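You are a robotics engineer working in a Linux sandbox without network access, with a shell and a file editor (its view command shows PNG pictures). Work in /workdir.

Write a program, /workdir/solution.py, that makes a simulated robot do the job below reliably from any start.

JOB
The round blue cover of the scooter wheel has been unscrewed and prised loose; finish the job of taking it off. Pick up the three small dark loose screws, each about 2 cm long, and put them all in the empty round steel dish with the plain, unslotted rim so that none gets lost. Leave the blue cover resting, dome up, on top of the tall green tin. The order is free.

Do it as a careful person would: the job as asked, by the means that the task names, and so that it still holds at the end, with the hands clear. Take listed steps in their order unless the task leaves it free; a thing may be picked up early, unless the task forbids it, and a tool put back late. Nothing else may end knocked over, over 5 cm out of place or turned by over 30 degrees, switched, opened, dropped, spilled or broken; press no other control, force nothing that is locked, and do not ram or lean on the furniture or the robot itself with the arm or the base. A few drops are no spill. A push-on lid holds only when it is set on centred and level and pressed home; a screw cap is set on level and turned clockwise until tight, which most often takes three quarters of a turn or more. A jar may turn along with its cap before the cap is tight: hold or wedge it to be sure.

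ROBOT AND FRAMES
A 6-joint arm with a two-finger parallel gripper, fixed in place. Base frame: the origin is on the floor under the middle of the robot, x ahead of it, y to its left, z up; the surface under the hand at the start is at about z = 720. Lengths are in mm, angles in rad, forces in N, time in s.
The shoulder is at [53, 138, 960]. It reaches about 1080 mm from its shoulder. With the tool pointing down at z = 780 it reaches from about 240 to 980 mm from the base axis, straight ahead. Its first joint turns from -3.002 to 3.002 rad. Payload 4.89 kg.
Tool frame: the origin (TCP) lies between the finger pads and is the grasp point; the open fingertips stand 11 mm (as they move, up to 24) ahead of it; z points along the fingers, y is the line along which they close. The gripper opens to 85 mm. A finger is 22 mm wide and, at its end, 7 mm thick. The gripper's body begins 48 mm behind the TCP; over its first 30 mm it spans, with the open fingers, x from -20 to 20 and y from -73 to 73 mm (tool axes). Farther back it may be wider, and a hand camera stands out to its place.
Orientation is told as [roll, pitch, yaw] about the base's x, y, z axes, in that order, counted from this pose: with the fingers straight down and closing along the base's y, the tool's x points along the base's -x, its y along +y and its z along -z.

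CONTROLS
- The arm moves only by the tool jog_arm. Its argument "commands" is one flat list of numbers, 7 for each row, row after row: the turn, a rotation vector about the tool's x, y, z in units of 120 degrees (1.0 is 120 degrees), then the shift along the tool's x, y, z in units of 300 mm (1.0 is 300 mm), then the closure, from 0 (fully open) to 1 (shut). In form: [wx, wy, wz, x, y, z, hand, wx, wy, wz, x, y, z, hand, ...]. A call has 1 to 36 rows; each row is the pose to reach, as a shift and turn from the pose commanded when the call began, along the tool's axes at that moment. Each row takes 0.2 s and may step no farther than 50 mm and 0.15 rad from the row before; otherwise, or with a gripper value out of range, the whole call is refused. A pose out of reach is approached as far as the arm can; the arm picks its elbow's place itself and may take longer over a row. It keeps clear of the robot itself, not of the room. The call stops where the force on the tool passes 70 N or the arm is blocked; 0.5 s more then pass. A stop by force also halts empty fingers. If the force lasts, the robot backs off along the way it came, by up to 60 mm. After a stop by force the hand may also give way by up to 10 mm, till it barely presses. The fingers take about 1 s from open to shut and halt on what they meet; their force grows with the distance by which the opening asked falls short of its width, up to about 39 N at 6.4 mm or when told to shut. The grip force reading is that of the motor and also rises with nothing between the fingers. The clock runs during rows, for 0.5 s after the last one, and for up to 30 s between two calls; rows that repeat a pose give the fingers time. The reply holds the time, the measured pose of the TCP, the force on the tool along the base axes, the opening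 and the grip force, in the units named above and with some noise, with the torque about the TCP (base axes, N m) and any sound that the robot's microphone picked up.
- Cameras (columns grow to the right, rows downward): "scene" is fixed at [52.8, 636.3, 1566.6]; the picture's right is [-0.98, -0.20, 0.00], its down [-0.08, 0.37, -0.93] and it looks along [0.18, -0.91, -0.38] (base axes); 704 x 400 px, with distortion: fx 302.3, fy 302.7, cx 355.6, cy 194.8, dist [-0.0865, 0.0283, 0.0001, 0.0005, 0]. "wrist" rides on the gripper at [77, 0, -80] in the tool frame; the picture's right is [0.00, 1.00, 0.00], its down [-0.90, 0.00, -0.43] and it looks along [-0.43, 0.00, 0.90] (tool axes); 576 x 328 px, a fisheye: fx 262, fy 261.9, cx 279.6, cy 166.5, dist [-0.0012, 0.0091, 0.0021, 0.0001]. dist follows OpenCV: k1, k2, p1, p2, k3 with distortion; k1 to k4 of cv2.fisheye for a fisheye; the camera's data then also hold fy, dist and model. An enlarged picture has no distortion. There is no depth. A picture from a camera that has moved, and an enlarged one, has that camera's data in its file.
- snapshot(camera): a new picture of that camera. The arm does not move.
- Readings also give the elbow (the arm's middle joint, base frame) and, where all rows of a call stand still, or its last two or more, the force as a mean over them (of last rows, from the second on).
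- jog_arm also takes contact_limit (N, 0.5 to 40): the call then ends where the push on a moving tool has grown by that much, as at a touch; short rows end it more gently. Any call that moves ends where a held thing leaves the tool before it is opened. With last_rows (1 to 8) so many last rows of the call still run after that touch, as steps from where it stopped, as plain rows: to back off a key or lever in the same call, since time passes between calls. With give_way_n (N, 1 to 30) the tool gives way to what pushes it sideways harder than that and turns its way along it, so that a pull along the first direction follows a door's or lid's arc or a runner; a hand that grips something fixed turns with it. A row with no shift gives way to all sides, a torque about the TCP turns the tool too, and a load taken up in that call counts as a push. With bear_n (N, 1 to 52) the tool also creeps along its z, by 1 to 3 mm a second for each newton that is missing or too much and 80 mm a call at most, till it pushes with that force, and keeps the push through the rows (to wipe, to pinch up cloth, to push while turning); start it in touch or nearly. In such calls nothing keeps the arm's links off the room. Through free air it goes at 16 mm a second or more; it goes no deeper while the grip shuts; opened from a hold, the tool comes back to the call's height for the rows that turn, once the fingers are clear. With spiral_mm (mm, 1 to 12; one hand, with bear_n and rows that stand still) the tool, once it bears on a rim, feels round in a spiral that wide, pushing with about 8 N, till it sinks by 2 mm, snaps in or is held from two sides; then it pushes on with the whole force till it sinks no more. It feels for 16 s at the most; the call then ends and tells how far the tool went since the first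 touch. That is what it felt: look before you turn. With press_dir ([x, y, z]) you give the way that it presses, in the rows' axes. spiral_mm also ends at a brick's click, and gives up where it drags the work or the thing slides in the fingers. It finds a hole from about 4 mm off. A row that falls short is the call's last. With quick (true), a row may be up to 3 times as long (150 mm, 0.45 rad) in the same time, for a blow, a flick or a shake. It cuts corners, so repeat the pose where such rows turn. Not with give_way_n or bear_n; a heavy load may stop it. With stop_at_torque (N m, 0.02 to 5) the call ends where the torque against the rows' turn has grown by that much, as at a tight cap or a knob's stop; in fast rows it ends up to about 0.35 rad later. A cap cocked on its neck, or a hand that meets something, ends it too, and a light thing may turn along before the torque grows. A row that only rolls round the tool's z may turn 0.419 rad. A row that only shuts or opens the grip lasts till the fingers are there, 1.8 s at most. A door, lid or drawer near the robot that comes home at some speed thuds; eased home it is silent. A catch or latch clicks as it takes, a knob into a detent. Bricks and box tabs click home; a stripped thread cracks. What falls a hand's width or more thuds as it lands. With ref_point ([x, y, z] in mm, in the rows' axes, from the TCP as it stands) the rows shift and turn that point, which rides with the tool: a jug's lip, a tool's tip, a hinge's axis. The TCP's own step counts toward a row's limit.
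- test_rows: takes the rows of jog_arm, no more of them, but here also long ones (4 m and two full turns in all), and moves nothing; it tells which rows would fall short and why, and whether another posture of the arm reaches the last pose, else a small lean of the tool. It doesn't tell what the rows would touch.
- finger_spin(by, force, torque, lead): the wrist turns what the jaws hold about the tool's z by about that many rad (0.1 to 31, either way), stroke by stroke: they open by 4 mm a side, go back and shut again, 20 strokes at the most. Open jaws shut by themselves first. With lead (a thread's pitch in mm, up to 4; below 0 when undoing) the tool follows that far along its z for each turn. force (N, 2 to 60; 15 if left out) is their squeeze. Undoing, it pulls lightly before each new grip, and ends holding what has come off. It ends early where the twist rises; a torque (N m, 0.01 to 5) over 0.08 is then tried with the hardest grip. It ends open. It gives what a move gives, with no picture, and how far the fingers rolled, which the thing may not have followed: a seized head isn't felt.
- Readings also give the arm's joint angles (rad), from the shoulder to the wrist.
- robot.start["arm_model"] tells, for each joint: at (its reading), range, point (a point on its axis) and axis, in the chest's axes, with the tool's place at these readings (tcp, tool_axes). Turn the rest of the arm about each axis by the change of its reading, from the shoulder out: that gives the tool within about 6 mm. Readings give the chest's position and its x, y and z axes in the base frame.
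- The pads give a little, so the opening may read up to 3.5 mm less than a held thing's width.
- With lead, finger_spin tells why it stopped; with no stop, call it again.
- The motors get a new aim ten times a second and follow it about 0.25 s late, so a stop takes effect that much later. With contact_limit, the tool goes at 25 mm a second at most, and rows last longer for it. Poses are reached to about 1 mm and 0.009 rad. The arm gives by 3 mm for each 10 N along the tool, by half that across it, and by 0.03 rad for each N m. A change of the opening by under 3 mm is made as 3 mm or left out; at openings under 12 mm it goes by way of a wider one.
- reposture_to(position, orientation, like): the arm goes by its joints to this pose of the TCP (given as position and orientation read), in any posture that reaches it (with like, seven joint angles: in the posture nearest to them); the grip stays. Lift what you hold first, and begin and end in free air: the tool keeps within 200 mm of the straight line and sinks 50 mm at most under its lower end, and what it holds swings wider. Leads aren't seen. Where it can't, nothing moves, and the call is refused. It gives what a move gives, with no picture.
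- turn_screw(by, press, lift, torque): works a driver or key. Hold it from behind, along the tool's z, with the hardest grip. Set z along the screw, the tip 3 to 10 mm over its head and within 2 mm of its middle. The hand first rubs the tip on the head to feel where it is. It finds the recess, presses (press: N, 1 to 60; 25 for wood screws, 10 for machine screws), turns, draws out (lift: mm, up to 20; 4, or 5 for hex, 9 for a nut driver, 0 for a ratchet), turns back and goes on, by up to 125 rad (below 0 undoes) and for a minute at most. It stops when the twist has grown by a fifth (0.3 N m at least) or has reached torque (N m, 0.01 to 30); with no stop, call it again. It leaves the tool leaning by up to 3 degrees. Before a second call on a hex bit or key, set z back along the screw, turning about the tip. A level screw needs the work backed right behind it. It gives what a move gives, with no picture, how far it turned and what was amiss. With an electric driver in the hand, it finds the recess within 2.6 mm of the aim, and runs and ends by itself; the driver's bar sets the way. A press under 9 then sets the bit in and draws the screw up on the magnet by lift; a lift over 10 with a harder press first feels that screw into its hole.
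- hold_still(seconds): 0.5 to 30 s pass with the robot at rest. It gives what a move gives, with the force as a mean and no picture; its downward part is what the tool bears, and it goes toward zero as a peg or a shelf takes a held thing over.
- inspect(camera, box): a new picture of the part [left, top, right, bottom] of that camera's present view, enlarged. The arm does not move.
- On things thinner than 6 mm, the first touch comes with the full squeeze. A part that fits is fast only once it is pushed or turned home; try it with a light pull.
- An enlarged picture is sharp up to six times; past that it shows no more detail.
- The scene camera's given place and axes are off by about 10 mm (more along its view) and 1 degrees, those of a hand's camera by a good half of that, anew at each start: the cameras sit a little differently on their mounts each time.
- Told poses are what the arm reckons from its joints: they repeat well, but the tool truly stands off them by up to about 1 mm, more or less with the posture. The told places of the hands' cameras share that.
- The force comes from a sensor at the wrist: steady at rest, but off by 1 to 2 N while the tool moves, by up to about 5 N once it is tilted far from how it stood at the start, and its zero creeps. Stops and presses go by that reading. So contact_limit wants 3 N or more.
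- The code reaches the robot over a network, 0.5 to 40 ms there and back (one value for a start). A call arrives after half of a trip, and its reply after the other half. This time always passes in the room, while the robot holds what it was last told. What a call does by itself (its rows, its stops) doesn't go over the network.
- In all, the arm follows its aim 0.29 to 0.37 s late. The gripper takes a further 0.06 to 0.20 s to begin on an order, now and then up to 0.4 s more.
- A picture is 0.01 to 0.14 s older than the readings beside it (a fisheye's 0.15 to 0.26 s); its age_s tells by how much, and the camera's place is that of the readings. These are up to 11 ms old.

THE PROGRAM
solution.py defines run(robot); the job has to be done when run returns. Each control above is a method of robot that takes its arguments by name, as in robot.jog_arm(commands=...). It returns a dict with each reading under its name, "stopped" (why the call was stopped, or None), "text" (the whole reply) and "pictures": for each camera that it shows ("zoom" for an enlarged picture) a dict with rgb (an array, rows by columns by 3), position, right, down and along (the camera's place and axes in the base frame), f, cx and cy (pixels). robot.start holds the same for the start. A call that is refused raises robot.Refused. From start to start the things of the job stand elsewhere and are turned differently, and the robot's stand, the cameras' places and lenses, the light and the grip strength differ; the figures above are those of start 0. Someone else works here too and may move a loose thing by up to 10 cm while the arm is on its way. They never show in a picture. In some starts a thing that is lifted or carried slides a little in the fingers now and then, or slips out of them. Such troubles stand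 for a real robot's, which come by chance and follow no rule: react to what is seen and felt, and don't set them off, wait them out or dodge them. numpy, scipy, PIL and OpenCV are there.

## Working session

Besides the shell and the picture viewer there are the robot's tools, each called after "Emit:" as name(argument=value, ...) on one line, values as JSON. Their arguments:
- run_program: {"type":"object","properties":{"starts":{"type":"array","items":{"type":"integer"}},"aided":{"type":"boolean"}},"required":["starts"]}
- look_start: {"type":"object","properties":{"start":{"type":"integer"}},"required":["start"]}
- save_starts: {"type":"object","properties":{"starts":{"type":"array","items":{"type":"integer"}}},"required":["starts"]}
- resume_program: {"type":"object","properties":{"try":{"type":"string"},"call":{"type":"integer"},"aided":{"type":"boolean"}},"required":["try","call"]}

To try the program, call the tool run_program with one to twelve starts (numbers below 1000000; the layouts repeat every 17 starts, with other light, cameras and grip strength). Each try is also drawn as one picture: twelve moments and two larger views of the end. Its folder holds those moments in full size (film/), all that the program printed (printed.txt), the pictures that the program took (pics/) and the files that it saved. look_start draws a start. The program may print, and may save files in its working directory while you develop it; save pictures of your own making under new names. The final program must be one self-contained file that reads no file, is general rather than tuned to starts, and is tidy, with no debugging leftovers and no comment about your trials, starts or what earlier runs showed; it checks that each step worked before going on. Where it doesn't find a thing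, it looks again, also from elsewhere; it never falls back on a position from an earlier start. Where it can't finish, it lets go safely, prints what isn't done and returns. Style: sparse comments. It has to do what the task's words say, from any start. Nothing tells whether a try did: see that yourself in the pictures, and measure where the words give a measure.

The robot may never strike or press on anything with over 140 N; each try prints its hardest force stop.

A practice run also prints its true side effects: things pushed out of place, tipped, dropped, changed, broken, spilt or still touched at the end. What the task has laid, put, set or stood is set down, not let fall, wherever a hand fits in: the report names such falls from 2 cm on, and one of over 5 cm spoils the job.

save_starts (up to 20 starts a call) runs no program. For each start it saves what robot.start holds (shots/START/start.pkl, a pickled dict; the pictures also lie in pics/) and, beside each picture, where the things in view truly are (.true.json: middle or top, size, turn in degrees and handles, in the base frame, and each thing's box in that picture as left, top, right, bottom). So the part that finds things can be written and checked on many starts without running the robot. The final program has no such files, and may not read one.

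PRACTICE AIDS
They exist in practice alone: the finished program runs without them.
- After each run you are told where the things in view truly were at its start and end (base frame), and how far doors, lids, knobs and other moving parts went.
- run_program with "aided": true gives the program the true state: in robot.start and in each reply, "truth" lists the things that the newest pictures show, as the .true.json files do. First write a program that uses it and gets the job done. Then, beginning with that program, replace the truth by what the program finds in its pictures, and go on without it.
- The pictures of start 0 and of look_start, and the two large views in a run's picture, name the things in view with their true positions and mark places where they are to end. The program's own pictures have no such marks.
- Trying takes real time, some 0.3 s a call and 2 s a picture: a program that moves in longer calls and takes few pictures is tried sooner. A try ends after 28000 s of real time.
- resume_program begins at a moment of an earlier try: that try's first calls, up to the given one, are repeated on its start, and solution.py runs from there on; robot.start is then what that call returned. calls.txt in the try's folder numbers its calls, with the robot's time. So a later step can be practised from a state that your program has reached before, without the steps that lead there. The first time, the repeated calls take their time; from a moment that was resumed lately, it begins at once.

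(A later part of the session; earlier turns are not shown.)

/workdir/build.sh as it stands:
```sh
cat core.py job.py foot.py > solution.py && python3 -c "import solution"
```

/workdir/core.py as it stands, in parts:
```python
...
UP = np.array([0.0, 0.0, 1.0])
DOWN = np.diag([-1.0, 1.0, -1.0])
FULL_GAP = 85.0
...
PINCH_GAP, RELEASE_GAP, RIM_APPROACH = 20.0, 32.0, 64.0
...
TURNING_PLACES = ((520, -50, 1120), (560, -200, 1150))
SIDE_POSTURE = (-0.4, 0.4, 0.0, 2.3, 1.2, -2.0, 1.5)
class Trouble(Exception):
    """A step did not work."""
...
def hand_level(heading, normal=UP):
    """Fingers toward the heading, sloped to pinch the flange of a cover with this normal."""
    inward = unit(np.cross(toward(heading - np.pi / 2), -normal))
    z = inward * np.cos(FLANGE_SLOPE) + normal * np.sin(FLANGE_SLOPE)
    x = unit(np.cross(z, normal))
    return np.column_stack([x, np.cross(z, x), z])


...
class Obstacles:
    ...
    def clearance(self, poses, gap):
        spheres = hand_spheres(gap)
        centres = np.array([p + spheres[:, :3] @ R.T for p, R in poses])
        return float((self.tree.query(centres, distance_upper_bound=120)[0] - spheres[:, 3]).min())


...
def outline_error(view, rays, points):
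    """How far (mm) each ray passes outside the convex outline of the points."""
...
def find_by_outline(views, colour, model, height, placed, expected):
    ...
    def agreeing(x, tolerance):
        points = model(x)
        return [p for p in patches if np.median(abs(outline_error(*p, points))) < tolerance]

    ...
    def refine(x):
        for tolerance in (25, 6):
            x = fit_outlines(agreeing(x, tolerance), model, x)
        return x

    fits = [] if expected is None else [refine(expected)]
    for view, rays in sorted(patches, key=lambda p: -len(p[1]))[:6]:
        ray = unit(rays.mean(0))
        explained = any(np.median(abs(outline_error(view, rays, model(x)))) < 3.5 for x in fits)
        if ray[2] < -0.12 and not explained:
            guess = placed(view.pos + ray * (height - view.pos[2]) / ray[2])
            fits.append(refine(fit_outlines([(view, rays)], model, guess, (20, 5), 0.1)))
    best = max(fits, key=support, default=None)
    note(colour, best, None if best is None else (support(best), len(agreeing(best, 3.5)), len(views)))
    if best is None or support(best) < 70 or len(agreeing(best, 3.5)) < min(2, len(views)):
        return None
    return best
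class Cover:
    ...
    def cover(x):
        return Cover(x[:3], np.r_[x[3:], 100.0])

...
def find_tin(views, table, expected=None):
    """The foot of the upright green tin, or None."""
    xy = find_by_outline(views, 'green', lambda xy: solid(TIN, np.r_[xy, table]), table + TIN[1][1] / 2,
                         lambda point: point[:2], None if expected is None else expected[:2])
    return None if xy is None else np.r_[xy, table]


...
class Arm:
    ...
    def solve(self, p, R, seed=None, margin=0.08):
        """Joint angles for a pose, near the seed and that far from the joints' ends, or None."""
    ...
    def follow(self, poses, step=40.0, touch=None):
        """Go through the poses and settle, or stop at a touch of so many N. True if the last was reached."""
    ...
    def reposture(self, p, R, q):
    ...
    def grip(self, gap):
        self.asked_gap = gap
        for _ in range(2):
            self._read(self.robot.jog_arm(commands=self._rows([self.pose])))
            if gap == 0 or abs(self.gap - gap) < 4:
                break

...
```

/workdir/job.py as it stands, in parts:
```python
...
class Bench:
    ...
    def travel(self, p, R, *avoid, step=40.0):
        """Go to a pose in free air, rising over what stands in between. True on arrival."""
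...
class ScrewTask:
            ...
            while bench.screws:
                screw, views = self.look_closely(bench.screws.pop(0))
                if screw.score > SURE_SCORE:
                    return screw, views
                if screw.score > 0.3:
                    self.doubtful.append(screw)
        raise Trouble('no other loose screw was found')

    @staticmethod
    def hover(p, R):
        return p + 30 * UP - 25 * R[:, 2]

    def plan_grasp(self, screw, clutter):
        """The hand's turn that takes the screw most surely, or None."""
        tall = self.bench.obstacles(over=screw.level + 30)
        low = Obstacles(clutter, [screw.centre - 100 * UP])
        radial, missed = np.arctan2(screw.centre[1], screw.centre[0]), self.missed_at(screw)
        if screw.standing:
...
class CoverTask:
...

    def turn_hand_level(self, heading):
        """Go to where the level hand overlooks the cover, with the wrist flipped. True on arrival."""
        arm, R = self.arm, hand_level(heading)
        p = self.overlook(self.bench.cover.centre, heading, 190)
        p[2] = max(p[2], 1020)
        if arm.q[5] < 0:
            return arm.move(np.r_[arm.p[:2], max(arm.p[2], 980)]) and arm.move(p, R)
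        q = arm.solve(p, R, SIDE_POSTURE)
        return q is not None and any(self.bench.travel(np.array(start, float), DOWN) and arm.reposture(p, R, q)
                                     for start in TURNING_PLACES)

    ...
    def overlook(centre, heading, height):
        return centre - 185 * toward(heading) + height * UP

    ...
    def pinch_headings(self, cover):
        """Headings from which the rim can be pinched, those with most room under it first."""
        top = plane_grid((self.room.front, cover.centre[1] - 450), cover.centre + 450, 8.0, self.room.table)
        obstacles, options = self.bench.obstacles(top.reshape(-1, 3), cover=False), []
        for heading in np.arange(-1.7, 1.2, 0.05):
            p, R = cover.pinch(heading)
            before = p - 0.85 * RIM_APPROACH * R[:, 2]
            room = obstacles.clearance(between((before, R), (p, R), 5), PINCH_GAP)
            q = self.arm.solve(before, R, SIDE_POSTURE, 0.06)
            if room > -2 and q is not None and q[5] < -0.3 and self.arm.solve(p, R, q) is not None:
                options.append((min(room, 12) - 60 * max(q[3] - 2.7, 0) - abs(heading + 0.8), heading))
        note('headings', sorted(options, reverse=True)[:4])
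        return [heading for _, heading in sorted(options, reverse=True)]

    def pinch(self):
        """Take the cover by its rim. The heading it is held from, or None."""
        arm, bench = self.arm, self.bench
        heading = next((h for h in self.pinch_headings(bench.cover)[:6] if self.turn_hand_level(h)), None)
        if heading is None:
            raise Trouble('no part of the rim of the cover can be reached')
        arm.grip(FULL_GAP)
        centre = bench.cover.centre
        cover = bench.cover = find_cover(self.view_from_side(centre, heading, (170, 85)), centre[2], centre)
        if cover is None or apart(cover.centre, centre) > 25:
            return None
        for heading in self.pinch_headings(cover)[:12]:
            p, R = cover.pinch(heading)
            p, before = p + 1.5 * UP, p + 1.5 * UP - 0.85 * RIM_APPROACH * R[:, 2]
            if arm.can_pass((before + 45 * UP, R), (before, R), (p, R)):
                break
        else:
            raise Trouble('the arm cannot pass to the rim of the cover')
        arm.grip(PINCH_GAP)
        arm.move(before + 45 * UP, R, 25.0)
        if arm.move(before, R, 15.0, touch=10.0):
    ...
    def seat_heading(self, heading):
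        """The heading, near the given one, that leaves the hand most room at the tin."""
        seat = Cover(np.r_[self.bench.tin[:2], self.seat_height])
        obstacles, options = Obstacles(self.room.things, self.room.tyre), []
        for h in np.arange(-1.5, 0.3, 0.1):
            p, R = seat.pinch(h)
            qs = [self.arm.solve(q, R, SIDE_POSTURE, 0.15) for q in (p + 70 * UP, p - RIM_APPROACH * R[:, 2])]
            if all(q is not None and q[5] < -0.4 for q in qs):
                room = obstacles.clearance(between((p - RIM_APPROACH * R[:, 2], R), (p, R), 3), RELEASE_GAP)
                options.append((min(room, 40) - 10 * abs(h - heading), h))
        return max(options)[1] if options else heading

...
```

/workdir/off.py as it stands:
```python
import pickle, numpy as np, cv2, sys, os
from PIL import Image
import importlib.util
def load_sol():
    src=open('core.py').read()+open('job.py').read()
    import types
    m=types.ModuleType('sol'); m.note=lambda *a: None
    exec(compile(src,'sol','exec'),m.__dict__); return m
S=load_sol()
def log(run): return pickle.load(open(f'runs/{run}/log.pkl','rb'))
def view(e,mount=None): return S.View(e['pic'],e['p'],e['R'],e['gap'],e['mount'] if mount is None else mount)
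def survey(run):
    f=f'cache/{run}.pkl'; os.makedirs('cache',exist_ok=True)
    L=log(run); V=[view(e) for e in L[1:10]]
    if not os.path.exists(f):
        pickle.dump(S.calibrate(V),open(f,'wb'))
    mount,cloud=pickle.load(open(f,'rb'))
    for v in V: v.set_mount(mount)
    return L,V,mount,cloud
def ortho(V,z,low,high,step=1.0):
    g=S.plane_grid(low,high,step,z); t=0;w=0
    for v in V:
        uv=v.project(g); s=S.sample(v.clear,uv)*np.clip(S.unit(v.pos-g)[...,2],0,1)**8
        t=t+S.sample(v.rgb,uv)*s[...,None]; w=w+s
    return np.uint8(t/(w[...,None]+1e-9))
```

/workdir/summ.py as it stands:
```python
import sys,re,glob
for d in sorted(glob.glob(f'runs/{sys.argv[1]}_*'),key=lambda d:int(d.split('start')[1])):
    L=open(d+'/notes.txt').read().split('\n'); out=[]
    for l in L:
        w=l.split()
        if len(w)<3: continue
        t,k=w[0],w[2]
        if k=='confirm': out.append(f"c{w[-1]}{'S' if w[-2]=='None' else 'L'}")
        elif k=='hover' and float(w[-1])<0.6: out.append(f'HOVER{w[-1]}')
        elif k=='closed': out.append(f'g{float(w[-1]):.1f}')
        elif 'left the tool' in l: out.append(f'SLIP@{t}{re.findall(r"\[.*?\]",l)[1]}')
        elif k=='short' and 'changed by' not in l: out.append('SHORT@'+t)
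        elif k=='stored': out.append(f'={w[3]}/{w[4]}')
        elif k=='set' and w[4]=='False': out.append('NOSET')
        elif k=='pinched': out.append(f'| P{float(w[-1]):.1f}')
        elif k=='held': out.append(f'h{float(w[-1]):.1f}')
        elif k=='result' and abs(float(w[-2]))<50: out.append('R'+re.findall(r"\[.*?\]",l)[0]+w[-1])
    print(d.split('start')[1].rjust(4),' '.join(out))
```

View /workdir/v/a.png

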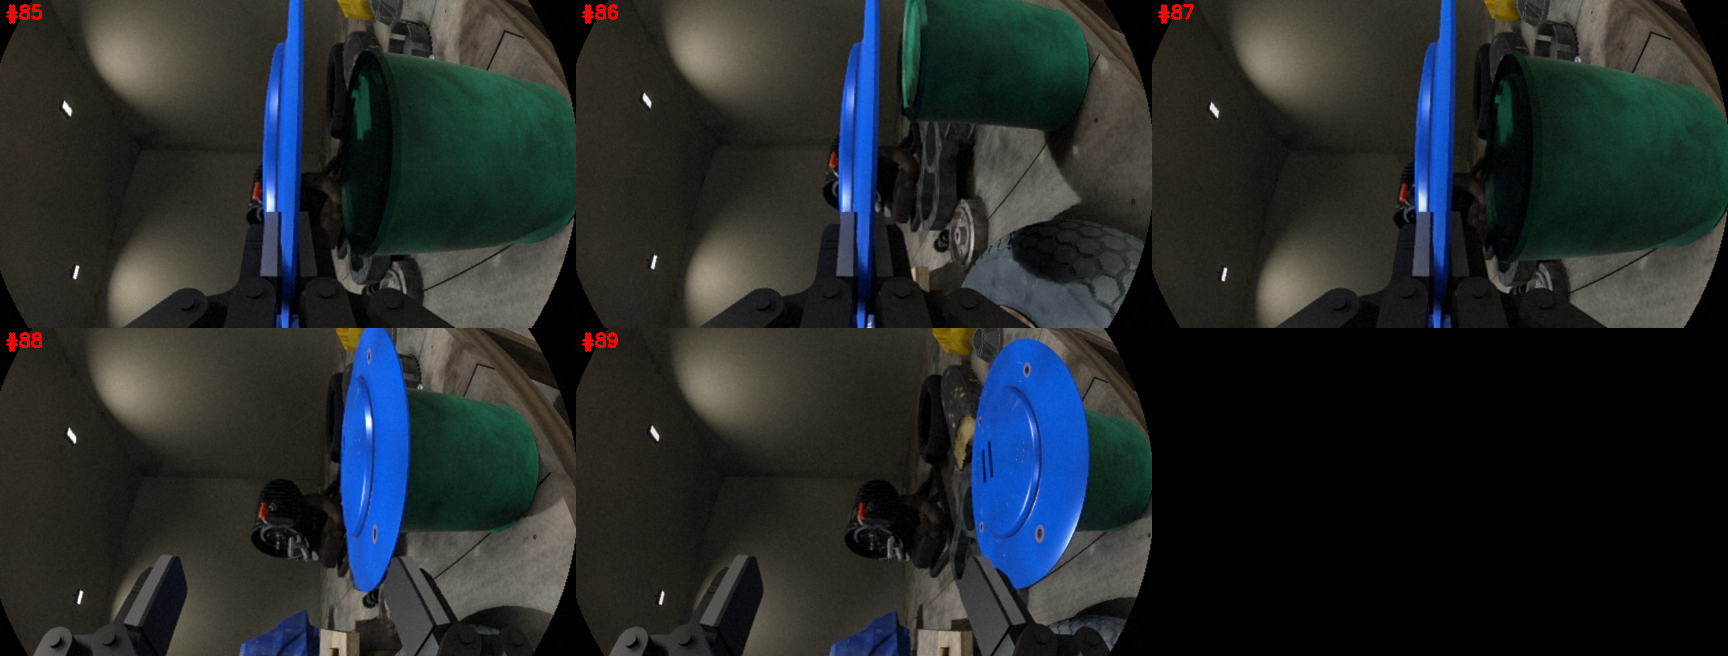

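```bash
cd /workdir && python3 - <<'E'
s=open('core.py').read()
s=s.replace("return [p for p in patches if np.median(abs(outline_error(*p, points))) < tolerance]","return [p for p in patches if np.percentile(abs(outline_error(*p, points)), 35) < tolerance]")
s=s.replace("explained = any(np.median(abs(outline_error(view, rays, model(x)))) < 3.5 for x in fits)","explained = any(np.median(abs(outline_error(view, rays, model(x)))) < 3.5 for x in fits)")
open('core.py','w').write(s)

s=open('job.py').read()
old=s[s.index("    def turn_hand_level(self, heading):"):s.index("    @staticmethod\n    def overlook")]
new='''    def turn_hand_level(self, centre):
        """Go to where the level hand overlooks the cover, with the wrist flipped. The heading it faces."""
        arm, obstacles, headings = self.arm, self.bench.obstacles(), []
        for heading in np.arange(-1.7, 1.2, 0.1):
            pose = self.overlook(centre, heading, 85), hand_level(heading)
            if self.side_posture(*pose) is not None and obstacles.clearance([pose], FULL_GAP) > 5:
                headings.append(heading)
        for heading in sorted(headings, key=lambda h: abs(h - np.median(headings))):
            p, R = self.overlook(centre, heading, max(190, 1020 - centre[2])), hand_level(heading)
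            q = self.side_posture(p, R)
            if arm.q[5] < 0:
                arrived = arm.follow([(np.r_[arm.p[:2], max(arm.p[2], 980)], arm.R), (p, R)])
            else:
                arrived = q is not None and any(self.bench.travel(np.array(start), DOWN) and arm.reposture(p, R, q)
                                                for start in TURNING_PLACES)
            if arrived:
                return heading
        raise Trouble('the hand cannot be turned level at the cover')

    def side_posture(self, p, R, margin=0.08):
        """Joint angles for the pose with the wrist flipped, or None."""
        q = self.arm.solve(p, R, SIDE_POSTURE, margin)
        return q if q is not None and q[5] < -0.35 else None

'''
s=s.replace(old,new)
s=s.replace('''            q = self.arm.solve(before, R, SIDE_POSTURE, 0.06)
            if room > -2 and q is not None and q[5] < -0.3 and self.arm.solve(p, R, q) is not None:
                options.append((min(room, 12) - 60 * max(q[3] - 2.7, 0) - abs(heading + 0.8), heading))
''','''            q = self.side_posture(before, R, 0.06)
            if room > -2 and q is not None and self.arm.solve(p, R, q) is not None:
                options.append((min(room, 10) - 60 * max(q[3] - 2.68, 0) - abs(q[3] - 2.5), heading))
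''')
s=s.replace('''        heading = next((h for h in self.pinch_headings(bench.cover)[:6] if self.turn_hand_level(h)), None)
        if heading is None:
            raise Trouble('no part of the rim of the cover can be reached')
        arm.grip(FULL_GAP)
        centre = bench.cover.centre
''','''        centre = bench.cover.centre
        if not self.pinch_headings(bench.cover):
            raise Trouble('no part of the rim of the cover can be reached')
        heading = self.turn_hand_level(centre)
        arm.grip(FULL_GAP)
''')
s=s.replace('''            qs = [self.arm.solve(q, R, SIDE_POSTURE, 0.15) for q in (p + 70 * UP, p - RIM_APPROACH * R[:, 2])]
            if all(q is not None and q[5] < -0.4 for q in qs):
''','''            if all(self.side_posture(q, R, 0.15) is not None for q in (p + 70 * UP, p - RIM_APPROACH * R[:, 2])):
''')
open('job.py','w').write(s)
E
cat > t14.py <<'E'
from off import *
L=log('014_start18'); S.note=print
for i in (85,86,87): print(S.find_tin([view(L[i])],719.4,np.array([512.9,-727.8,719.4])))
E
python3 t14.py; sh build.sh
```

```text
green [ 511.6455406  -728.95306939] (np.int64(176), 1, 1)
[ 511.6455406  -728.95306939  719.4       ]
green [ 510.50016591 -730.48627122] (np.int64(154), 1, 1)
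[ 510.50016591 -730.48627122  719.4       ]
green [ 511.61715398 -728.85513484] (np.int64(176), 2, 1)
[ 511.61715398 -728.85513484  719.4       ]
```

Emit:
run_program(starts=[14,17,18,19,20,23,26,27,28,29,30,31])

```text
start 14: the program ran to its end; ended at 252 s after 139 calls; force stops 0; side effects: none; picture: runs/015_start14/film.png
truly, at the start (base frame, mm): steel parts dish middle [709.0, 11.0, 741.0], turned -4.0 degrees; wheel cover middle [550.0, -340.0, 824.0], turned -90.0 degrees; grease tin middle [556.0, -733.0, 809.0], turned -88.0 degrees; scooter wheel middle [670.0, -400.0, 767.0], turned -90.0 degrees
truly, at the end (base frame, mm): cover screw middle [698.0, 40.0, 744.0], turned -36.0 degrees; steel parts dish middle [709.0, 11.0, 741.0], turned -4.0 degrees; cover screw middle [716.0, -20.0, 739.0], turned -86.0 degrees; cover screw middle [732.0, 28.0, 739.0], turned -160.0 degrees; wheel cover middle [555.0, -738.0, 902.0], turned -88.0 degrees; grease tin middle [556.0, -733.0, 809.0], turned -88.0 degrees; scooter wheel middle [670.0, -400.0, 767.0], turned -90.0 degrees
Done: the screws are in the dish and the cover rests on the tin.

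start 17: the program ran to its end; ended at 212 s after 120 calls; force stops 0; side effects: none; picture: runs/015_start17/film.png
truly, at the start (base frame, mm): cover screw middle [908.0, -9.0, 860.0], turned 139.0 degrees; steel parts dish middle [649.0, -28.0, 741.0], turned -17.0 degrees; cover screw middle [897.0, 60.0, 860.0], turned -153.0 degrees; cover screw middle [838.0, 124.0, 860.0], turned -54.0 degrees; wheel cover middle [500.0, -290.0, 824.0], turned -90.0 degrees; grease tin middle [510.0, -752.0, 809.0], turned -175.0 degrees; scooter wheel middle [620.0, -350.0, 767.0], turned -90.0 degrees
truly, at the end (base frame, mm): cover screw middle [639.0, -1.0, 744.0], turned 136.0 degrees; steel parts dish middle [649.0, -28.0, 741.0], turned -17.0 degrees; cover screw middle [623.0, -48.0, 744.0], turned -165.0 degrees; cover screw middle [680.0, -27.0, 744.0], turned -52.0 degrees; wheel cover middle [513.0, -756.0, 901.0], turned -90.0 degrees; grease tin middle [510.0, -752.0, 809.0], turned -175.0 degrees; scooter wheel middle [620.0, -350.0, 767.0], turned -90.0 degrees
Done: the screws are in the dish and the cover rests on the tin.

start 18: the program ran to its end; ended at 213 s after 118 calls; force stops 0; side effects: none; picture: runs/015_start18/film.png
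truly, at the start (base frame, mm): cover screw middle [863.0, 184.0, 860.0], turned -118.0 degrees; steel parts dish middle [569.0, 51.0, 741.0], turned 177.0 degrees; cover screw middle [900.0, 47.0, 860.0], turned 107.0 degrees; cover screw middle [859.0, 134.0, 860.0], turned -165.0 degrees; wheel cover middle [500.0, -290.0, 824.0], turned -90.0 degrees; grease tin middle [511.0, -729.0, 809.0], turned 96.0 degrees; scooter wheel middle [620.0, -350.0, 767.0], turned -90.0 degrees
truly, at the end (base frame, mm): cover screw middle [544.0, 33.0, 744.0], turned 179.0 degrees; steel parts dish middle [569.0, 51.0, 741.0], turned 177.0 degrees; cover screw middle [599.0, 52.0, 744.0], turned 110.0 degrees; cover screw middle [560.0, 78.0, 744.0], turned -165.0 degrees; wheel cover middle [515.0, -733.0, 901.0], turned -91.0 degrees; grease tin middle [511.0, -729.0, 809.0], turned 96.0 degrees; scooter wheel middle [620.0, -350.0, 767.0], turned -90.0 degrees
Done: the screws are in the dish and the cover rests on the tin.

start 19: the program ran to its end; ended at 217 s after 119 calls; force stops 0; side effects: none; picture: runs/015_start19/film.png
truly, at the start (base frame, mm): cover screw middle [849.0, 143.0, 860.0], turned 157.0 degrees; steel parts dish middle [578.0, -19.0, 741.0], turned 87.0 degrees; cover screw middle [915.0, 138.0, 860.0], turned 74.0 degrees; cover screw middle [906.0, -40.0, 860.0], turned -39.0 degrees; wheel cover middle [500.0, -290.0, 824.0], turned -90.0 degrees; grease tin middle [549.0, -753.0, 809.0], turned -1.0 degrees; spark plug middle [791.0, 301.0, 926.0], turned -90.0 degrees; screwdriver middle [874.0, -185.0, 865.0], turned 6.0 degrees
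truly, at the end (base frame, mm): cover screw middle [553.0, -37.0, 744.0], turned 140.0 degrees; steel parts dish middle [578.0, -19.0, 741.0], turned 87.0 degrees; cover screw middle [568.0, 8.0, 744.0], turned 65.0 degrees; cover screw middle [609.0, -18.0, 744.0], turned -40.0 degrees; wheel cover middle [549.0, -753.0, 901.0], turned -90.0 degrees; grease tin middle [549.0, -753.0, 809.0], turned -1.0 degrees; scooter wheel middle [620.0, -350.0, 767.0], turned -90.0 degrees
truly, parts that move: wheel axle turns from 0 (shut) to 360 (open) degrees: 0 at the start, 0 to 0 on the way, 0 at the end
Done: the screws are in the dish and the cover rests on the tin.

start 20: the program ran to its end; ended at 236 s after 133 calls; force stops 0; side effects: none; picture: runs/015_start20/film.png
truly, at the start (base frame, mm): cover screw middle [910.0, -73.0, 860.0], turned -88.0 degrees; steel parts dish middle [741.0, -1.0, 741.0], turned 24.0 degrees; cover screw middle [881.0, -69.0, 860.0], turned -123.0 degrees; wheel cover middle [500.0, -340.0, 824.0], turned -90.0 degrees; grease tin middle [505.0, -755.0, 809.0], turned -92.0 degrees; scooter wheel middle [620.0, -400.0, 767.0], turned -90.0 degrees
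truly, at the end (base frame, mm): cover screw middle [715.0, -18.0, 739.0], turned -99.0 degrees; steel parts dish middle [741.0, -1.0, 741.0], turned 24.0 degrees; cover screw middle [731.0, 27.0, 744.0], turned -119.0 degrees; cover screw middle [771.0, -1.0, 744.0], turned -102.0 degrees; wheel cover middle [504.0, -756.0, 901.0], turned -90.0 degrees; grease tin middle [505.0, -755.0, 809.0], turned -92.0 degrees; scooter wheel middle [620.0, -400.0, 767.0], turned -90.0 degrees
Done: the screws are in the dish and the cover rests on the tin.

start 23: the program ran to its end; ended at 219 s after 120 calls; force stops 0; side effects: none; picture: runs/015_start23/film.png
truly, at the start (base frame, mm): cover screw middle [909.0, 101.0, 860.0], turned 148.0 degrees; steel parts dish middle [535.0, 33.0, 741.0], turned 78.0 degrees; cover screw middle [834.0, 120.0, 860.0], turned -133.0 degrees; cover screw middle [855.0, 72.0, 860.0], turned 110.0 degrees; wheel cover middle [500.0, -340.0, 824.0], turned -90.0 degrees; grease tin middle [550.0, -750.0, 809.0], turned -90.0 degrees; spark plug middle [791.0, 251.0, 926.0], turned -90.0 degrees
truly, at the end (base frame, mm): cover screw middle [525.0, 63.0, 744.0], turned 144.0 degrees; steel parts dish middle [535.0, 33.0, 741.0], turned 78.0 degrees; cover screw middle [512.0, 16.0, 744.0], turned -127.0 degrees; cover screw middle [566.0, 32.0, 744.0], turned 109.0 degrees; wheel cover middle [552.0, -754.0, 901.0], turned -90.0 degrees; grease tin middle [550.0, -750.0, 809.0], turned -90.0 degrees; scooter wheel middle [620.0, -400.0, 767.0], turned -90.0 degrees
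Done: the screws are in the dish and the cover rests on the tin.

start 26: the program ran to its end; ended at 208 s after 120 calls; force stops 0; side effects: none; picture: runs/015_start26/film.png
truly, at the start (base frame, mm): steel parts dish middle [710.0, -62.0, 741.0], turned -7.0 degrees; wheel cover middle [450.0, -340.0, 824.0], turned -90.0 degrees; grease tin middle [498.0, -768.0, 809.0], turned 177.0 degrees; scooter wheel middle [570.0, -400.0, 767.0], turned -90.0 degrees
truly, at the end (base frame, mm): cover screw middle [686.0, -79.0, 744.0], turned 9.0 degrees; steel parts dish middle [710.0, -62.0, 741.0], turned -7.0 degrees; cover screw middle [700.0, -32.0, 744.0], turned -156.0 degrees; cover screw middle [741.0, -61.0, 744.0], turned 69.0 degrees; wheel cover middle [492.0, -777.0, 902.0], turned -87.0 degrees; grease tin middle [498.0, -768.0, 809.0], turned 177.0 degrees; scooter wheel middle [570.0, -400.0, 767.0], turned -90.0 degrees
Done: the screws are in the dish and the cover rests on the tin.

start 27: the program ran to its end; ended at 246 s after 135 calls; force stops 0; side effects: none; picture: runs/015_start27/film.png
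truly, at the start (base frame, mm): cover screw middle [891.0, -72.0, 860.0], turned -30.0 degrees; steel parts dish middle [621.0, -19.0, 741.0], turned 167.0 degrees; cover screw middle [892.0, 63.0, 860.0], turned -13.0 degrees; wheel cover middle [550.0, -340.0, 824.0], turned -90.0 degrees; grease tin middle [578.0, -764.0, 809.0], turned -160.0 degrees; spark plug middle [841.0, 251.0, 926.0], turned -90.0 degrees
truly, at the end (base frame, mm): cover screw middle [612.0, 9.0, 744.0], turned -38.0 degrees; steel parts dish middle [621.0, -19.0, 741.0], turned 167.0 degrees; cover screw middle [618.0, -32.0, 739.0], turned 80.0 degrees; cover screw middle [649.0, -18.0, 744.0], turned -129.0 degrees; wheel cover middle [578.0, -764.0, 901.0], turned -87.0 degrees; grease tin middle [578.0, -764.0, 809.0], turned -160.0 degrees; scooter wheel middle [670.0, -400.0, 767.0], turned -90.0 degrees
Done: the screws are in the dish and the cover rests on the tin.

start 28: the program ran to its end; ended at 212 s after 119 calls; force stops 0; side effects: none; picture: runs/015_start28/film.png
truly, at the start (base frame, mm): steel parts dish middle [737.0, 51.0, 741.0], turned -180.0 degrees; wheel cover middle [500.0, -240.0, 824.0], turned -90.0 degrees; grease tin middle [521.0, -637.0, 809.0], turned 37.0 degrees; scooter wheel middle [620.0, -300.0, 767.0], turned -90.0 degrees
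truly, at the end (base frame, mm): cover screw middle [727.0, 80.0, 744.0], turned 9.0 degrees; steel parts dish middle [737.0, 51.0, 741.0], turned -180.0 degrees; cover screw middle [712.0, 34.0, 744.0], turned -177.0 degrees; cover screw middle [768.0, 51.0, 744.0], turned 28.0 degrees; wheel cover middle [522.0, -639.0, 901.0], turned -87.0 degrees; grease tin middle [521.0, -637.0, 809.0], turned 37.0 degrees; scooter wheel middle [620.0, -300.0, 767.0], turned -90.0 degrees
Done: the screws are in the dish and the cover rests on the tin.

start 29: the program ran to its end; ended at 213 s after 117 calls; force stops 0; side effects: none; picture: runs/015_start29/film.png
truly, at the start (base frame, mm): steel parts dish middle [740.0, 63.0, 741.0], turned 117.0 degrees; cover screw middle [842.0, 147.0, 860.0], turned 163.0 degrees; wheel cover middle [500.0, -290.0, 824.0], turned -90.0 degrees; grease tin middle [513.0, -722.0, 809.0], turned 12.0 degrees; spark plug middle [791.0, 301.0, 926.0], turned -90.0 degrees
truly, at the end (base frame, mm): cover screw middle [770.0, 69.0, 739.0], turned 35.0 degrees; steel parts dish middle [740.0, 63.0, 741.0], turned 117.0 degrees; cover screw middle [729.0, 92.0, 744.0], turned 170.0 degrees; cover screw middle [715.0, 46.0, 744.0], turned -91.0 degrees; wheel cover middle [517.0, -725.0, 902.0], turned -90.0 degrees; grease tin middle [513.0, -722.0, 809.0], turned 12.0 degrees; scooter wheel middle [620.0, -350.0, 767.0], turned -90.0 degrees
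truly, parts that move: wheel axle turns from 0 (shut) to 360 (open) degrees: 0 at the start, 0 to 0 on the way, 0 at the end
Done: the screws are in the dish and the cover rests on the tin.

start 30: the program ran to its end; ended at 213 s after 121 calls; force stops 0; side effects: none; picture: runs/015_start30/film.png
truly, at the start (base frame, mm): cover screw middle [906.0, 175.0, 860.0], turned -95.0 degrees; steel parts dish middle [707.0, 115.0, 741.0], turned -71.0 degrees; cover screw middle [907.0, 145.0, 860.0], turned 43.0 degrees; cover screw middle [871.0, 128.0, 860.0], turned 147.0 degrees; wheel cover middle [500.0, -240.0, 824.0], turned -90.0 degrees; grease tin middle [528.0, -648.0, 809.0], turned 0.0 degrees; scooter wheel middle [620.0, -300.0, 767.0], turned -90.0 degrees
truly, at the end (base frame, mm): cover screw middle [682.0, 96.0, 744.0], turned -96.0 degrees; steel parts dish middle [707.0, 115.0, 741.0], turned -71.0 degrees; cover screw middle [699.0, 142.0, 744.0], turned -2.0 degrees; cover screw middle [737.0, 113.0, 744.0], turned 147.0 degrees; wheel cover middle [530.0, -653.0, 901.0], turned -91.0 degrees; grease tin middle [528.0, -648.0, 809.0], turned 0.0 degrees; scooter wheel middle [620.0, -300.0, 767.0], turned -90.0 degrees
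Done: the screws are in the dish and the cover rests on the tin.

start 31: the program ran to its end; ended at 210 s after 119 calls; force stops 0; side effects: none; picture: runs/015_start31/film.png
truly, at the start (base frame, mm): cover screw middle [891.0, -41.0, 860.0], turned -37.0 degrees; steel parts dish middle [709.0, 11.0, 741.0], turned -4.0 degrees; cover screw middle [899.0, -5.0, 860.0], turned 135.0 degrees; wheel cover middle [550.0, -340.0, 824.0], turned -90.0 degrees; grease tin middle [556.0, -733.0, 809.0], turned -88.0 degrees; spark plug middle [841.0, 251.0, 926.0], turned -90.0 degrees
truly, at the end (base frame, mm): cover screw middle [685.0, -7.0, 744.0], turned -35.0 degrees; steel parts dish middle [709.0, 11.0, 741.0], turned -4.0 degrees; cover screw middle [740.0, 12.0, 744.0], turned 137.0 degrees; cover screw middle [699.0, 38.0, 744.0], turned -135.0 degrees; wheel cover middle [556.0, -741.0, 902.0], turned -92.0 degrees; grease tin middle [556.0, -733.0, 809.0], turned -88.0 degrees; scooter wheel middle [670.0, -400.0, 767.0], turned -90.0 degrees
Done: the screws are in the dish and the cover rests on the tin.
```

```bash
cd /workdir && cp core.py core_v3.py && cp job.py job_v3.py && python3 summ.py 015
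```

```text
  14 c0.86S g11.6 SLIP@75.9[759.6 8.1 912.4] =0/0 c0.85S g11.2 SLIP@107.2[735.9 9.5 873.2] =1/1 c0.86S g11.6 =2/2 c0.73L g11.6 =3/3 | P4.4 h4.4 R[-0.5 -4.2 171.3]0.05
  17 c0.92S g11.6 =1/1 c0.89S g11.6 =2/2 c0.91S g11.6 =3/3 | P4.4 SHORT@198.6 h4.4 R[3.6 -4.0 170.8]0.05
  18 c0.87S g11.5 =1/1 c0.84S g11.5 =2/2 c0.84S g11.5 =3/3 | P4.3 h4.3 R[2.0 -3.0 172.3]0.05
  19 c0.88S g11.8 =1/1 c0.88S g11.8 =2/2 c0.89S g11.8 =3/3 | P4.6 h4.6 R[0.6 0.4 170.1]0.00
  20 c0.86S g11.6 =1/1 c0.88S g11.6 =2/2 c0.89S HOVER0.40 c0.70L g11.9 =3/3 | P4.4 h4.4 R[0.2 -0.1 170.2]0.02
  23 c0.88S g11.2 =1/1 c0.88S g11.5 =2/2 c0.89S g11.5 =3/3 | P4.5 h4.5 R[1.9 -3.2 171.1]0.05
  26 c0.88S g11.5 =1/1 c0.88S g11.5 =2/2 c0.86S g11.5 =3/3 | P4.8 h4.4 R[-3.7 -9.7 171.3]0.07
  27 c0.91S g11.7 =1/1 c0.91S HOVER0.19 c0.90S g11.7 =3/3 c0.75L g11.7 =4/4 | P4.4 h4.4 R[-0.3 0.2 171.3]0.01
  28 c0.89S g11.7 =1/1 c0.88S g11.7 =2/2 c0.90S g11.7 =3/3 | P4.3 h4.3 R[1.1 -1.6 169.8]0.04
  29 c0.87S g11.7 SLIP@81.6[768.0 64.8 781.8] NOSET =1/1 c0.89S g11.7 =2/2 c0.83S g11.7 =3/3 | P4.5 h4.5 R[3.7 -2.2 170.9]0.06
  30 c0.69S g11.7 =1/1 c0.72S g11.7 =2/2 c0.74S g11.2 =3/3 | P4.4 h4.4 R[2.0 -3.5 170.4]0.05
  31 c0.90S g11.2 =1/1 c0.89S g11.6 =2/2 c0.87S g11.6 =3/3 | P4.4 h4.4 R[0.5 -7.5 173.0]0.07
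```

Emit:
run_program(starts=[32,33,34,35,36,37,38,39,40,41,42,43])

```text
start 32: the program ran to its end; ended at 254 s after 139 calls; force stops 0; side effects: none; picture: runs/016_start32/film.png
truly, at the start (base frame, mm): cover screw middle [844.0, 106.0, 860.0], turned -108.0 degrees; steel parts dish middle [555.0, 118.0, 741.0], turned 126.0 degrees; cover screw middle [844.0, 237.0, 860.0], turned 170.0 degrees; cover screw middle [901.0, 90.0, 860.0], turned -175.0 degrees; wheel cover middle [500.0, -240.0, 824.0], turned -90.0 degrees; grease tin middle [516.0, -649.0, 809.0], turned -91.0 degrees; spark plug middle [791.0, 351.0, 926.0], turned -90.0 degrees
truly, at the end (base frame, mm): cover screw middle [568.0, 89.0, 739.0], turned 137.0 degrees; steel parts dish middle [555.0, 118.0, 741.0], turned 126.0 degrees; cover screw middle [545.0, 145.0, 744.0], turned 178.0 degrees; cover screw middle [585.0, 116.0, 744.0], turned 147.0 degrees; wheel cover middle [515.0, -652.0, 901.0], turned -87.0 degrees; grease tin middle [516.0, -649.0, 809.0], turned -91.0 degrees; scooter wheel middle [620.0, -300.0, 767.0], turned -90.0 degrees
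Done: the screws are in the dish and the cover rests on the tin.

start 33: the program ran to its end; ended at 253 s after 139 calls; force stops 0; side effects: none; picture: runs/016_start33/film.png
truly, at the start (base frame, mm): steel parts dish middle [646.0, -2.0, 741.0], turned -94.0 degrees; cover screw middle [855.0, 46.0, 860.0], turned 11.0 degrees; wheel cover middle [500.0, -290.0, 824.0], turned -90.0 degrees; grease tin middle [509.0, -691.0, 809.0], turned 89.0 degrees; scooter wheel middle [620.0, -350.0, 767.0], turned -90.0 degrees
truly, at the end (base frame, mm): cover screw middle [617.0, -22.0, 739.0], turned -53.0 degrees; steel parts dish middle [646.0, -2.0, 741.0], turned -94.0 degrees; cover screw middle [636.0, 24.0, 744.0], turned 8.0 degrees; cover screw middle [677.0, -2.0, 744.0], turned 67.0 degrees; wheel cover middle [509.0, -700.0, 902.0], turned -89.0 degrees; grease tin middle [509.0, -691.0, 809.0], turned 89.0 degrees; scooter wheel middle [620.0, -350.0, 767.0], turned -90.0 degrees
Done: the screws are in the dish and the cover rests on the tin.

start 34: the program ran to its end; ended at 246 s after 139 calls; force stops 0; side effects: none; picture: runs/016_start34/film.png
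truly, at the start (base frame, mm): cover screw middle [908.0, -9.0, 860.0], turned 139.0 degrees; steel parts dish middle [649.0, -28.0, 741.0], turned -17.0 degrees; cover screw middle [897.0, 60.0, 860.0], turned -153.0 degrees; cover screw middle [838.0, 124.0, 860.0], turned -54.0 degrees; wheel cover middle [500.0, -290.0, 824.0], turned -90.0 degrees; grease tin middle [510.0, -752.0, 809.0], turned -175.0 degrees; spark plug middle [791.0, 301.0, 926.0], turned -90.0 degrees
truly, at the end (base frame, mm): cover screw middle [677.0, -27.0, 744.0], turned 136.0 degrees; steel parts dish middle [649.0, -28.0, 741.0], turned -17.0 degrees; cover screw middle [626.0, -44.0, 739.0], turned 122.0 degrees; cover screw middle [637.0, 0.0, 744.0], turned -52.0 degrees; wheel cover middle [514.0, -760.0, 902.0], turned -91.0 degrees; grease tin middle [510.0, -752.0, 809.0], turned -175.0 degrees; scooter wheel middle [620.0, -350.0, 767.0], turned -90.0 degrees
Done: the screws are in the dish and the cover rests on the tin.

start 35: the program ran to its end; ended at 245 s after 134 calls; force stops 0; side effects: none; picture: runs/016_start35/film.png
truly, at the start (base frame, mm): cover screw middle [863.0, 184.0, 860.0], turned -118.0 degrees; steel parts dish middle [569.0, 51.0, 741.0], turned 177.0 degrees; cover screw middle [900.0, 47.0, 860.0], turned 107.0 degrees; cover screw middle [859.0, 134.0, 860.0], turned -165.0 degrees; wheel cover middle [500.0, -290.0, 824.0], turned -90.0 degrees; grease tin middle [511.0, -729.0, 809.0], turned 96.0 degrees; scooter wheel middle [620.0, -350.0, 767.0], turned -90.0 degrees
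truly, at the end (base frame, mm): cover screw middle [558.0, 78.0, 744.0], turned 178.0 degrees; steel parts dish middle [569.0, 51.0, 741.0], turned 177.0 degrees; cover screw middle [599.0, 52.0, 744.0], turned 133.0 degrees; cover screw middle [577.0, 38.0, 739.0], turned -88.0 degrees; wheel cover middle [515.0, -739.0, 902.0], turned -92.0 degrees; grease tin middle [511.0, -729.0, 809.0], turned 96.0 degrees; scooter wheel middle [620.0, -350.0, 767.0], turned -90.0 degrees
Done: the screws are in the dish and the cover rests on the tin.

start 36: the program ran to its end; ended at 217 s after 118 calls; force stops 0; side effects: none; picture: runs/016_start36/film.png
truly, at the start (base frame, mm): cover screw middle [849.0, 143.0, 860.0], turned 157.0 degrees; steel parts dish middle [578.0, -19.0, 741.0], turned 87.0 degrees; cover screw middle [915.0, 138.0, 860.0], turned 74.0 degrees; wheel cover middle [500.0, -290.0, 824.0], turned -90.0 degrees; grease tin middle [549.0, -753.0, 809.0], turned -1.0 degrees
truly, at the end (base frame, mm): cover screw middle [554.0, -2.0, 744.0], turned 142.0 degrees; steel parts dish middle [578.0, -19.0, 741.0], turned 87.0 degrees; cover screw middle [602.0, -14.0, 739.0], turned 91.0 degrees; cover screw middle [570.0, -47.0, 744.0], turned -39.0 degrees; wheel cover middle [551.0, -758.0, 901.0], turned -91.0 degrees; grease tin middle [549.0, -753.0, 809.0], turned -1.0 degrees; scooter wheel middle [620.0, -350.0, 767.0], turned -90.0 degrees
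truly, parts that move: wheel axle turns from 0 (shut) to 360 (open) degrees: 0 at the start, 0 to 0 on the way, 0 at the end
Done: the screws are in the dish and the cover rests on the tin.

start 37: the program ran to its end; ended at 227 s after 129 calls; force stops 0; side effects: none; picture: runs/016_start37/film.png
truly, at the start (base frame, mm): steel parts dish middle [741.0, -1.0, 741.0], turned 24.0 degrees; cover screw middle [879.0, 66.0, 860.0], turned -97.0 degrees; wheel cover middle [500.0, -340.0, 824.0], turned -90.0 degrees; grease tin middle [505.0, -755.0, 809.0], turned -92.0 degrees; spark plug middle [791.0, 251.0, 926.0], turned -90.0 degrees; old engine middle [836.0, 444.0, 852.0], turned -90.0 degrees
truly, at the end (base frame, mm): cover screw middle [732.0, 25.0, 744.0], turned -83.0 degrees; steel parts dish middle [741.0, -1.0, 741.0], turned 24.0 degrees; cover screw middle [717.0, -20.0, 744.0], turned -114.0 degrees; cover screw middle [770.0, 0.0, 744.0], turned -102.0 degrees; wheel cover middle [504.0, -757.0, 901.0], turned -87.0 degrees; grease tin middle [505.0, -755.0, 809.0], turned -92.0 degrees; scooter wheel middle [620.0, -400.0, 767.0], turned -90.0 degrees
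Done: the screws are in the dish and the cover rests on the tin.

start 38: the program ran to its end; ended at 248 s after 135 calls; force stops 0; side effects: none; picture: runs/016_start38/film.png
truly, at the start (base frame, mm): cover screw middle [869.0, 27.0, 860.0], turned 151.0 degrees; steel parts dish middle [739.0, 76.0, 741.0], turned -174.0 degrees; cover screw middle [901.0, 51.0, 860.0], turned 117.0 degrees; cover screw middle [909.0, -29.0, 860.0], turned -22.0 degrees; wheel cover middle [500.0, -290.0, 824.0], turned -90.0 degrees; grease tin middle [507.0, -672.0, 809.0], turned 179.0 degrees; scooter wheel middle [620.0, -350.0, 767.0], turned -90.0 degrees
truly, at the end (base frame, mm): cover screw middle [730.0, 103.0, 744.0], turned 149.0 degrees; steel parts dish middle [739.0, 76.0, 741.0], turned -174.0 degrees; cover screw middle [768.0, 76.0, 744.0], turned 118.0 degrees; cover screw middle [711.0, 58.0, 739.0], turned -84.0 degrees; wheel cover middle [507.0, -673.0, 901.0], turned -90.0 degrees; grease tin middle [507.0, -672.0, 809.0], turned 179.0 degrees; scooter wheel middle [620.0, -350.0, 767.0], turned -90.0 degrees
truly, parts that move: wheel axle turns from 0 (shut) to 360 (open) degrees: 0 at the start, 0 to 0 on the way, 0 at the end
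Done: the screws are in the dish and the cover rests on the tin.

start 39: the program ran to its end; ended at 212 s after 122 calls; force stops 0; side effects: none; picture: runs/016_start39/film.png
truly, at the start (base frame, mm): cover screw middle [943.0, 92.0, 860.0], turned -151.0 degrees; steel parts dish middle [783.0, 1.0, 741.0], turned -69.0 degrees; cover screw middle [982.0, 158.0, 860.0], turned -71.0 degrees; cover screw middle [896.0, 76.0, 860.0], turned -46.0 degrees; wheel cover middle [550.0, -290.0, 824.0], turned -90.0 degrees; grease tin middle [568.0, -685.0, 809.0], turned -2.0 degrees; spark plug middle [841.0, 301.0, 926.0], turned -90.0 degrees
truly, at the end (base frame, mm): cover screw middle [774.0, 28.0, 744.0], turned -158.0 degrees; steel parts dish middle [783.0, 1.0, 741.0], turned -69.0 degrees; cover screw middle [750.0, -25.0, 739.0], turned -112.0 degrees; cover screw middle [814.0, 0.0, 744.0], turned -49.0 degrees; wheel cover middle [568.0, -686.0, 901.0], turned -87.0 degrees; grease tin middle [568.0, -685.0, 809.0], turned -2.0 degrees; scooter wheel middle [670.0, -350.0, 767.0], turned -90.0 degrees
Done: the screws are in the dish and the cover rests on the tin.

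start 40: the program ran to its end; ended at 222 s after 120 calls; force stops 0; side effects: none; picture: runs/016_start40/film.png
truly, at the start (base frame, mm): cover screw middle [909.0, 101.0, 860.0], turned 148.0 degrees; steel parts dish middle [535.0, 33.0, 741.0], turned 78.0 degrees; cover screw middle [834.0, 120.0, 860.0], turned -133.0 degrees; cover screw middle [855.0, 72.0, 860.0], turned 110.0 degrees; wheel cover middle [500.0, -340.0, 824.0], turned -90.0 degrees; grease tin middle [550.0, -750.0, 809.0], turned -90.0 degrees; spark plug middle [791.0, 251.0, 926.0], turned -90.0 degrees; old engine middle [836.0, 444.0, 852.0], turned -90.0 degrees
truly, at the end (base frame, mm): cover screw middle [526.0, 62.0, 744.0], turned 142.0 degrees; steel parts dish middle [535.0, 33.0, 741.0], turned 78.0 degrees; cover screw middle [512.0, 15.0, 744.0], turned -127.0 degrees; cover screw middle [565.0, 32.0, 744.0], turned 109.0 degrees; wheel cover middle [549.0, -753.0, 901.0], turned -87.0 degrees; grease tin middle [550.0, -750.0, 809.0], turned -90.0 degrees; scooter wheel middle [620.0, -400.0, 767.0], turned -90.0 degrees
Done: the screws are in the dish and the cover rests on the tin.

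start 41: the program ran to its end; ended at 254 s after 138 calls; force stops 0; side effects: none; picture: runs/016_start41/film.png
truly, at the start (base frame, mm): steel parts dish middle [694.0, -67.0, 741.0], turned 4.0 degrees; wheel cover middle [550.0, -340.0, 824.0], turned -90.0 degrees; grease tin middle [578.0, -715.0, 809.0], turned 92.0 degrees
truly, at the end (base frame, mm): cover screw middle [722.0, -68.0, 744.0], turned -113.0 degrees; steel parts dish middle [694.0, -67.0, 741.0], turned 4.0 degrees; cover screw middle [683.0, -39.0, 744.0], turned 48.0 degrees; cover screw middle [672.0, -86.0, 739.0], turned 94.0 degrees; wheel cover middle [578.0, -716.0, 901.0], turned -87.0 degrees; grease tin middle [578.0, -715.0, 809.0], turned 93.0 degrees; scooter wheel middle [670.0, -400.0, 767.0], turned -90.0 degrees
truly, parts that move: wheel axle turns from 0 (shut) to 360 (open) degrees: 0 at the start, 0 to 0 on the way, 0 at the end
Done: the screws are in the dish and the cover rests on the tin.

start 42: the program ran to its end; ended at 245 s after 133 calls; force stops 0; side effects: none; picture: runs/016_start42/film.png
truly, at the start (base frame, mm): cover screw middle [923.0, 130.0, 860.0], turned 16.0 degrees; steel parts dish middle [793.0, 65.0, 741.0], turned 161.0 degrees; cover screw middle [893.0, 161.0, 860.0], turned -134.0 degrees; cover screw middle [916.0, -21.0, 860.0], turned 169.0 degrees; wheel cover middle [550.0, -290.0, 824.0], turned -90.0 degrees; grease tin middle [554.0, -713.0, 809.0], turned -9.0 degrees
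truly, at the end (base frame, mm): cover screw middle [823.0, 65.0, 744.0], turned 14.0 degrees; steel parts dish middle [793.0, 65.0, 741.0], turned 161.0 degrees; cover screw middle [783.0, 94.0, 744.0], turned -129.0 degrees; cover screw middle [790.0, 50.0, 739.0], turned 94.0 degrees; wheel cover middle [552.0, -721.0, 902.0], turned -87.0 degrees; grease tin middle [554.0, -713.0, 809.0], turned -9.0 degrees; scooter wheel middle [670.0, -350.0, 767.0], turned -90.0 degrees
Done: the screws are in the dish and the cover rests on the tin.

start 43: the program ran to its end; ended at 213 s after 115 calls; force stops 0; side effects: none; picture: runs/016_start43/film.png
truly, at the start (base frame, mm): steel parts dish middle [710.0, -62.0, 741.0], turned -7.0 degrees; wheel cover middle [450.0, -340.0, 824.0], turned -90.0 degrees; grease tin middle [498.0, -768.0, 809.0], turned 177.0 degrees; spark plug middle [741.0, 251.0, 926.0], turned -90.0 degrees
truly, at the end (base frame, mm): cover screw middle [707.0, -33.0, 744.0], turned 10.0 degrees; steel parts dish middle [710.0, -62.0, 741.0], turned -7.0 degrees; cover screw middle [722.0, -109.0, 739.0], turned 70.0 degrees; cover screw middle [741.0, -62.0, 744.0], turned 71.0 degrees; wheel cover middle [498.0, -768.0, 901.0], turned -87.0 degrees; grease tin middle [498.0, -768.0, 809.0], turned 177.0 degrees; scooter wheel middle [570.0, -400.0, 767.0], turned -90.0 degrees
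Done: the screws are in the dish and the cover rests on the tin.
```

```bash
cd /workdir && python3 summ.py 016; grep -E "screws|stored" runs/015_start27/notes.txt | cut -c1-200; grep -B4 -A6 "short" runs/015_start17/notes.txt | cut -c1-200; grep -h "screws 73" runs/01[456]_*/notes.txt | python3 -c "
import sys,re
v=[float(x) for l in sys.stdin for x in re.findall(r'\], (0\.\d+)\)',l)]
import numpy as np; print(len(v), np.histogram(v,np.arange(0.45,1,0.05)))"
```

```text
  32 c0.75S g0.0 c0.81S g11.2 =1/1 c0.80S g11.7 =2/2 c0.65L HOVER0.52 g11.7 =3/3 | P4.4 h4.4 R[-1.8 -1.5 173.1]0.05
  33 c0.84S g11.6 =1/1 c0.81S g0.0 c0.88S g11.6 =2/2 c0.69L g11.6 =3/3 | P4.3 h4.3 R[1.2 -8.3 170.4]0.07
  34 c0.89S g0.0 c0.86S g11.5 =1/1 c0.90S g11.5 =2/2 c0.75L g11.5 =3/3 | P4.3 h4.3 R[3.9 -7.1 172.3]0.07
  35 c0.86S HOVER0.19 c0.91S g11.5 =1/1 c0.88S g11.5 =2/2 c0.68L g11.5 =3/3 | P4.3 h4.3 R[4.7 -9.6 171.0]0.07
  36 c0.90S g11.7 =1/1 c0.88S g11.7 =2/2 c0.88S g11.7 =3/3 | P4.5 h4.5 R[3.4 -4.9 170.1]0.05
  37 c0.87S g11.6 =1/1 c0.88S g11.6 =2/2 c0.27L c0.86S g11.6 =3/3 | P4.3 h4.3 R[-0.6 -0.4 171.6]0.05
  38 c0.87S HOVER0.33 c0.88S g11.6 =1/1 c0.84S g11.6 =2/2 c0.73L HOVER0.52 g11.6 =3/3 | P4.3 h4.3 R[0.9 -0.0 170.3]0.01
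  39 c0.88S g11.6 =1/1 c0.90S g11.6 =2/2 c0.88S g11.6 =3/3 | P4.3 h4.3 R[-0.2 0.6 171.3]0.02
  40 c0.87S g11.3 =1/1 c0.73S g11.5 =2/2 c0.87S g11.5 =3/3 | P4.4 h4.4 R[-0.0 -2.0 170.9]0.05
  41 c0.86S g11.5 =1/1 c0.85S g0.0 c0.81S g11.5 =2/2 c0.72L g11.5 =3/3 | P4.4 h4.4 R[0.1 0.9 172.0]0.00
  42 c0.85S HOVER0.42 c0.88S g11.7 =1/1 c0.89S g11.7 =2/2 c0.67L g11.7 =3/3 | P4.5 h4.5 R[-1.1 -7.8 171.1]0.07
  43 c0.89S g11.6 =1/1 c0.85S g11.6 =2/2 c0.87S g11.6 SLIP@160.3[685.3 -79.5 873.2] =3/3 | P4.8 h4.8 R[0.1 0.1 170.7]0.01
  25.6 #9 screws 848.57 (([950.8 112.7], 0.76), ([892.8 63.5], 0.65), ([891.8 -71.5], 0.61), ([1035.0 -221.1], 0.56), ([1041.2 -111.2], 0.54))
  94.1 #15 screws 732.20 (([650.6 -17.8], 0.87))
  94.1 #15 stored 1 1
 146.3 #24 screws 732.20 (([650.5 -17.6], 0.87), ([613.0 9.9], 0.81), ([541.5 -33.0], 0.54))
 146.3 #24 stored 3 3
 155.3 #27 screws 848.57 (([952.2 -6.5], 0.87), ([1040.5 -111.6], 0.54))
 199.2 #33 screws 732.20 (([650.5 -17.8], 0.87), ([612.8 9.7], 0.80), ([618.6 -31.3], 0.77), ([541.8 -33.6], 0.53))
 199.2 #33 stored 4 4
 180.9 #29 blue [501.2 -289.0 812.9 -2.5 1.7] (301, 2, 2)
 180.9 #29 headings ((7.77, -1.00), (6.78, -1.05), (5.66, -0.95), (5.37, -1.10))
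 191.6 #29 at rim -1.00 [0.042 -0.536 0.314]
 193.8 #29 pinched 4.40
 198.6 #29 short [449.1 -657.6 939.6] [450.5 -656.1 947.6] None
 198.6 #30 held [511.1 -750.3 946.9] [0.001 0.034 0.999] 4.40
 198.6 #30 green [511.1 -752.2] (173, 2, 1)
 202.1 #30 short [449.8 -657.8 893.1] [449.9 -658.2 895.8] stopped in row 6: the force on the tool changed by as much as was asked; the commanded pose now lies on the ro
 202.1 #30 seated [510.7 -752.3 893.6] 4.40
 212.4 #32 blue [513.7 -755.4 890.7 3.0 -4.5] (350, 2, 2)
 212.4 #32 green [510.2 -751.4] (152, 2, 2)
 212.4 #32 result [3.6 -4.0 170.8] -0.16 0.05
 212.4 #32 cpu 44.23
218 (array([ 0,  2,  3,  5,  7, 31, 62, 90, 18,  0]), array([0.45, 0.5 , 0.55, 0.6 , 0.65, 0.7 , 0.75, 0.8 , 0.85, 0.9 , 0.95]))
```

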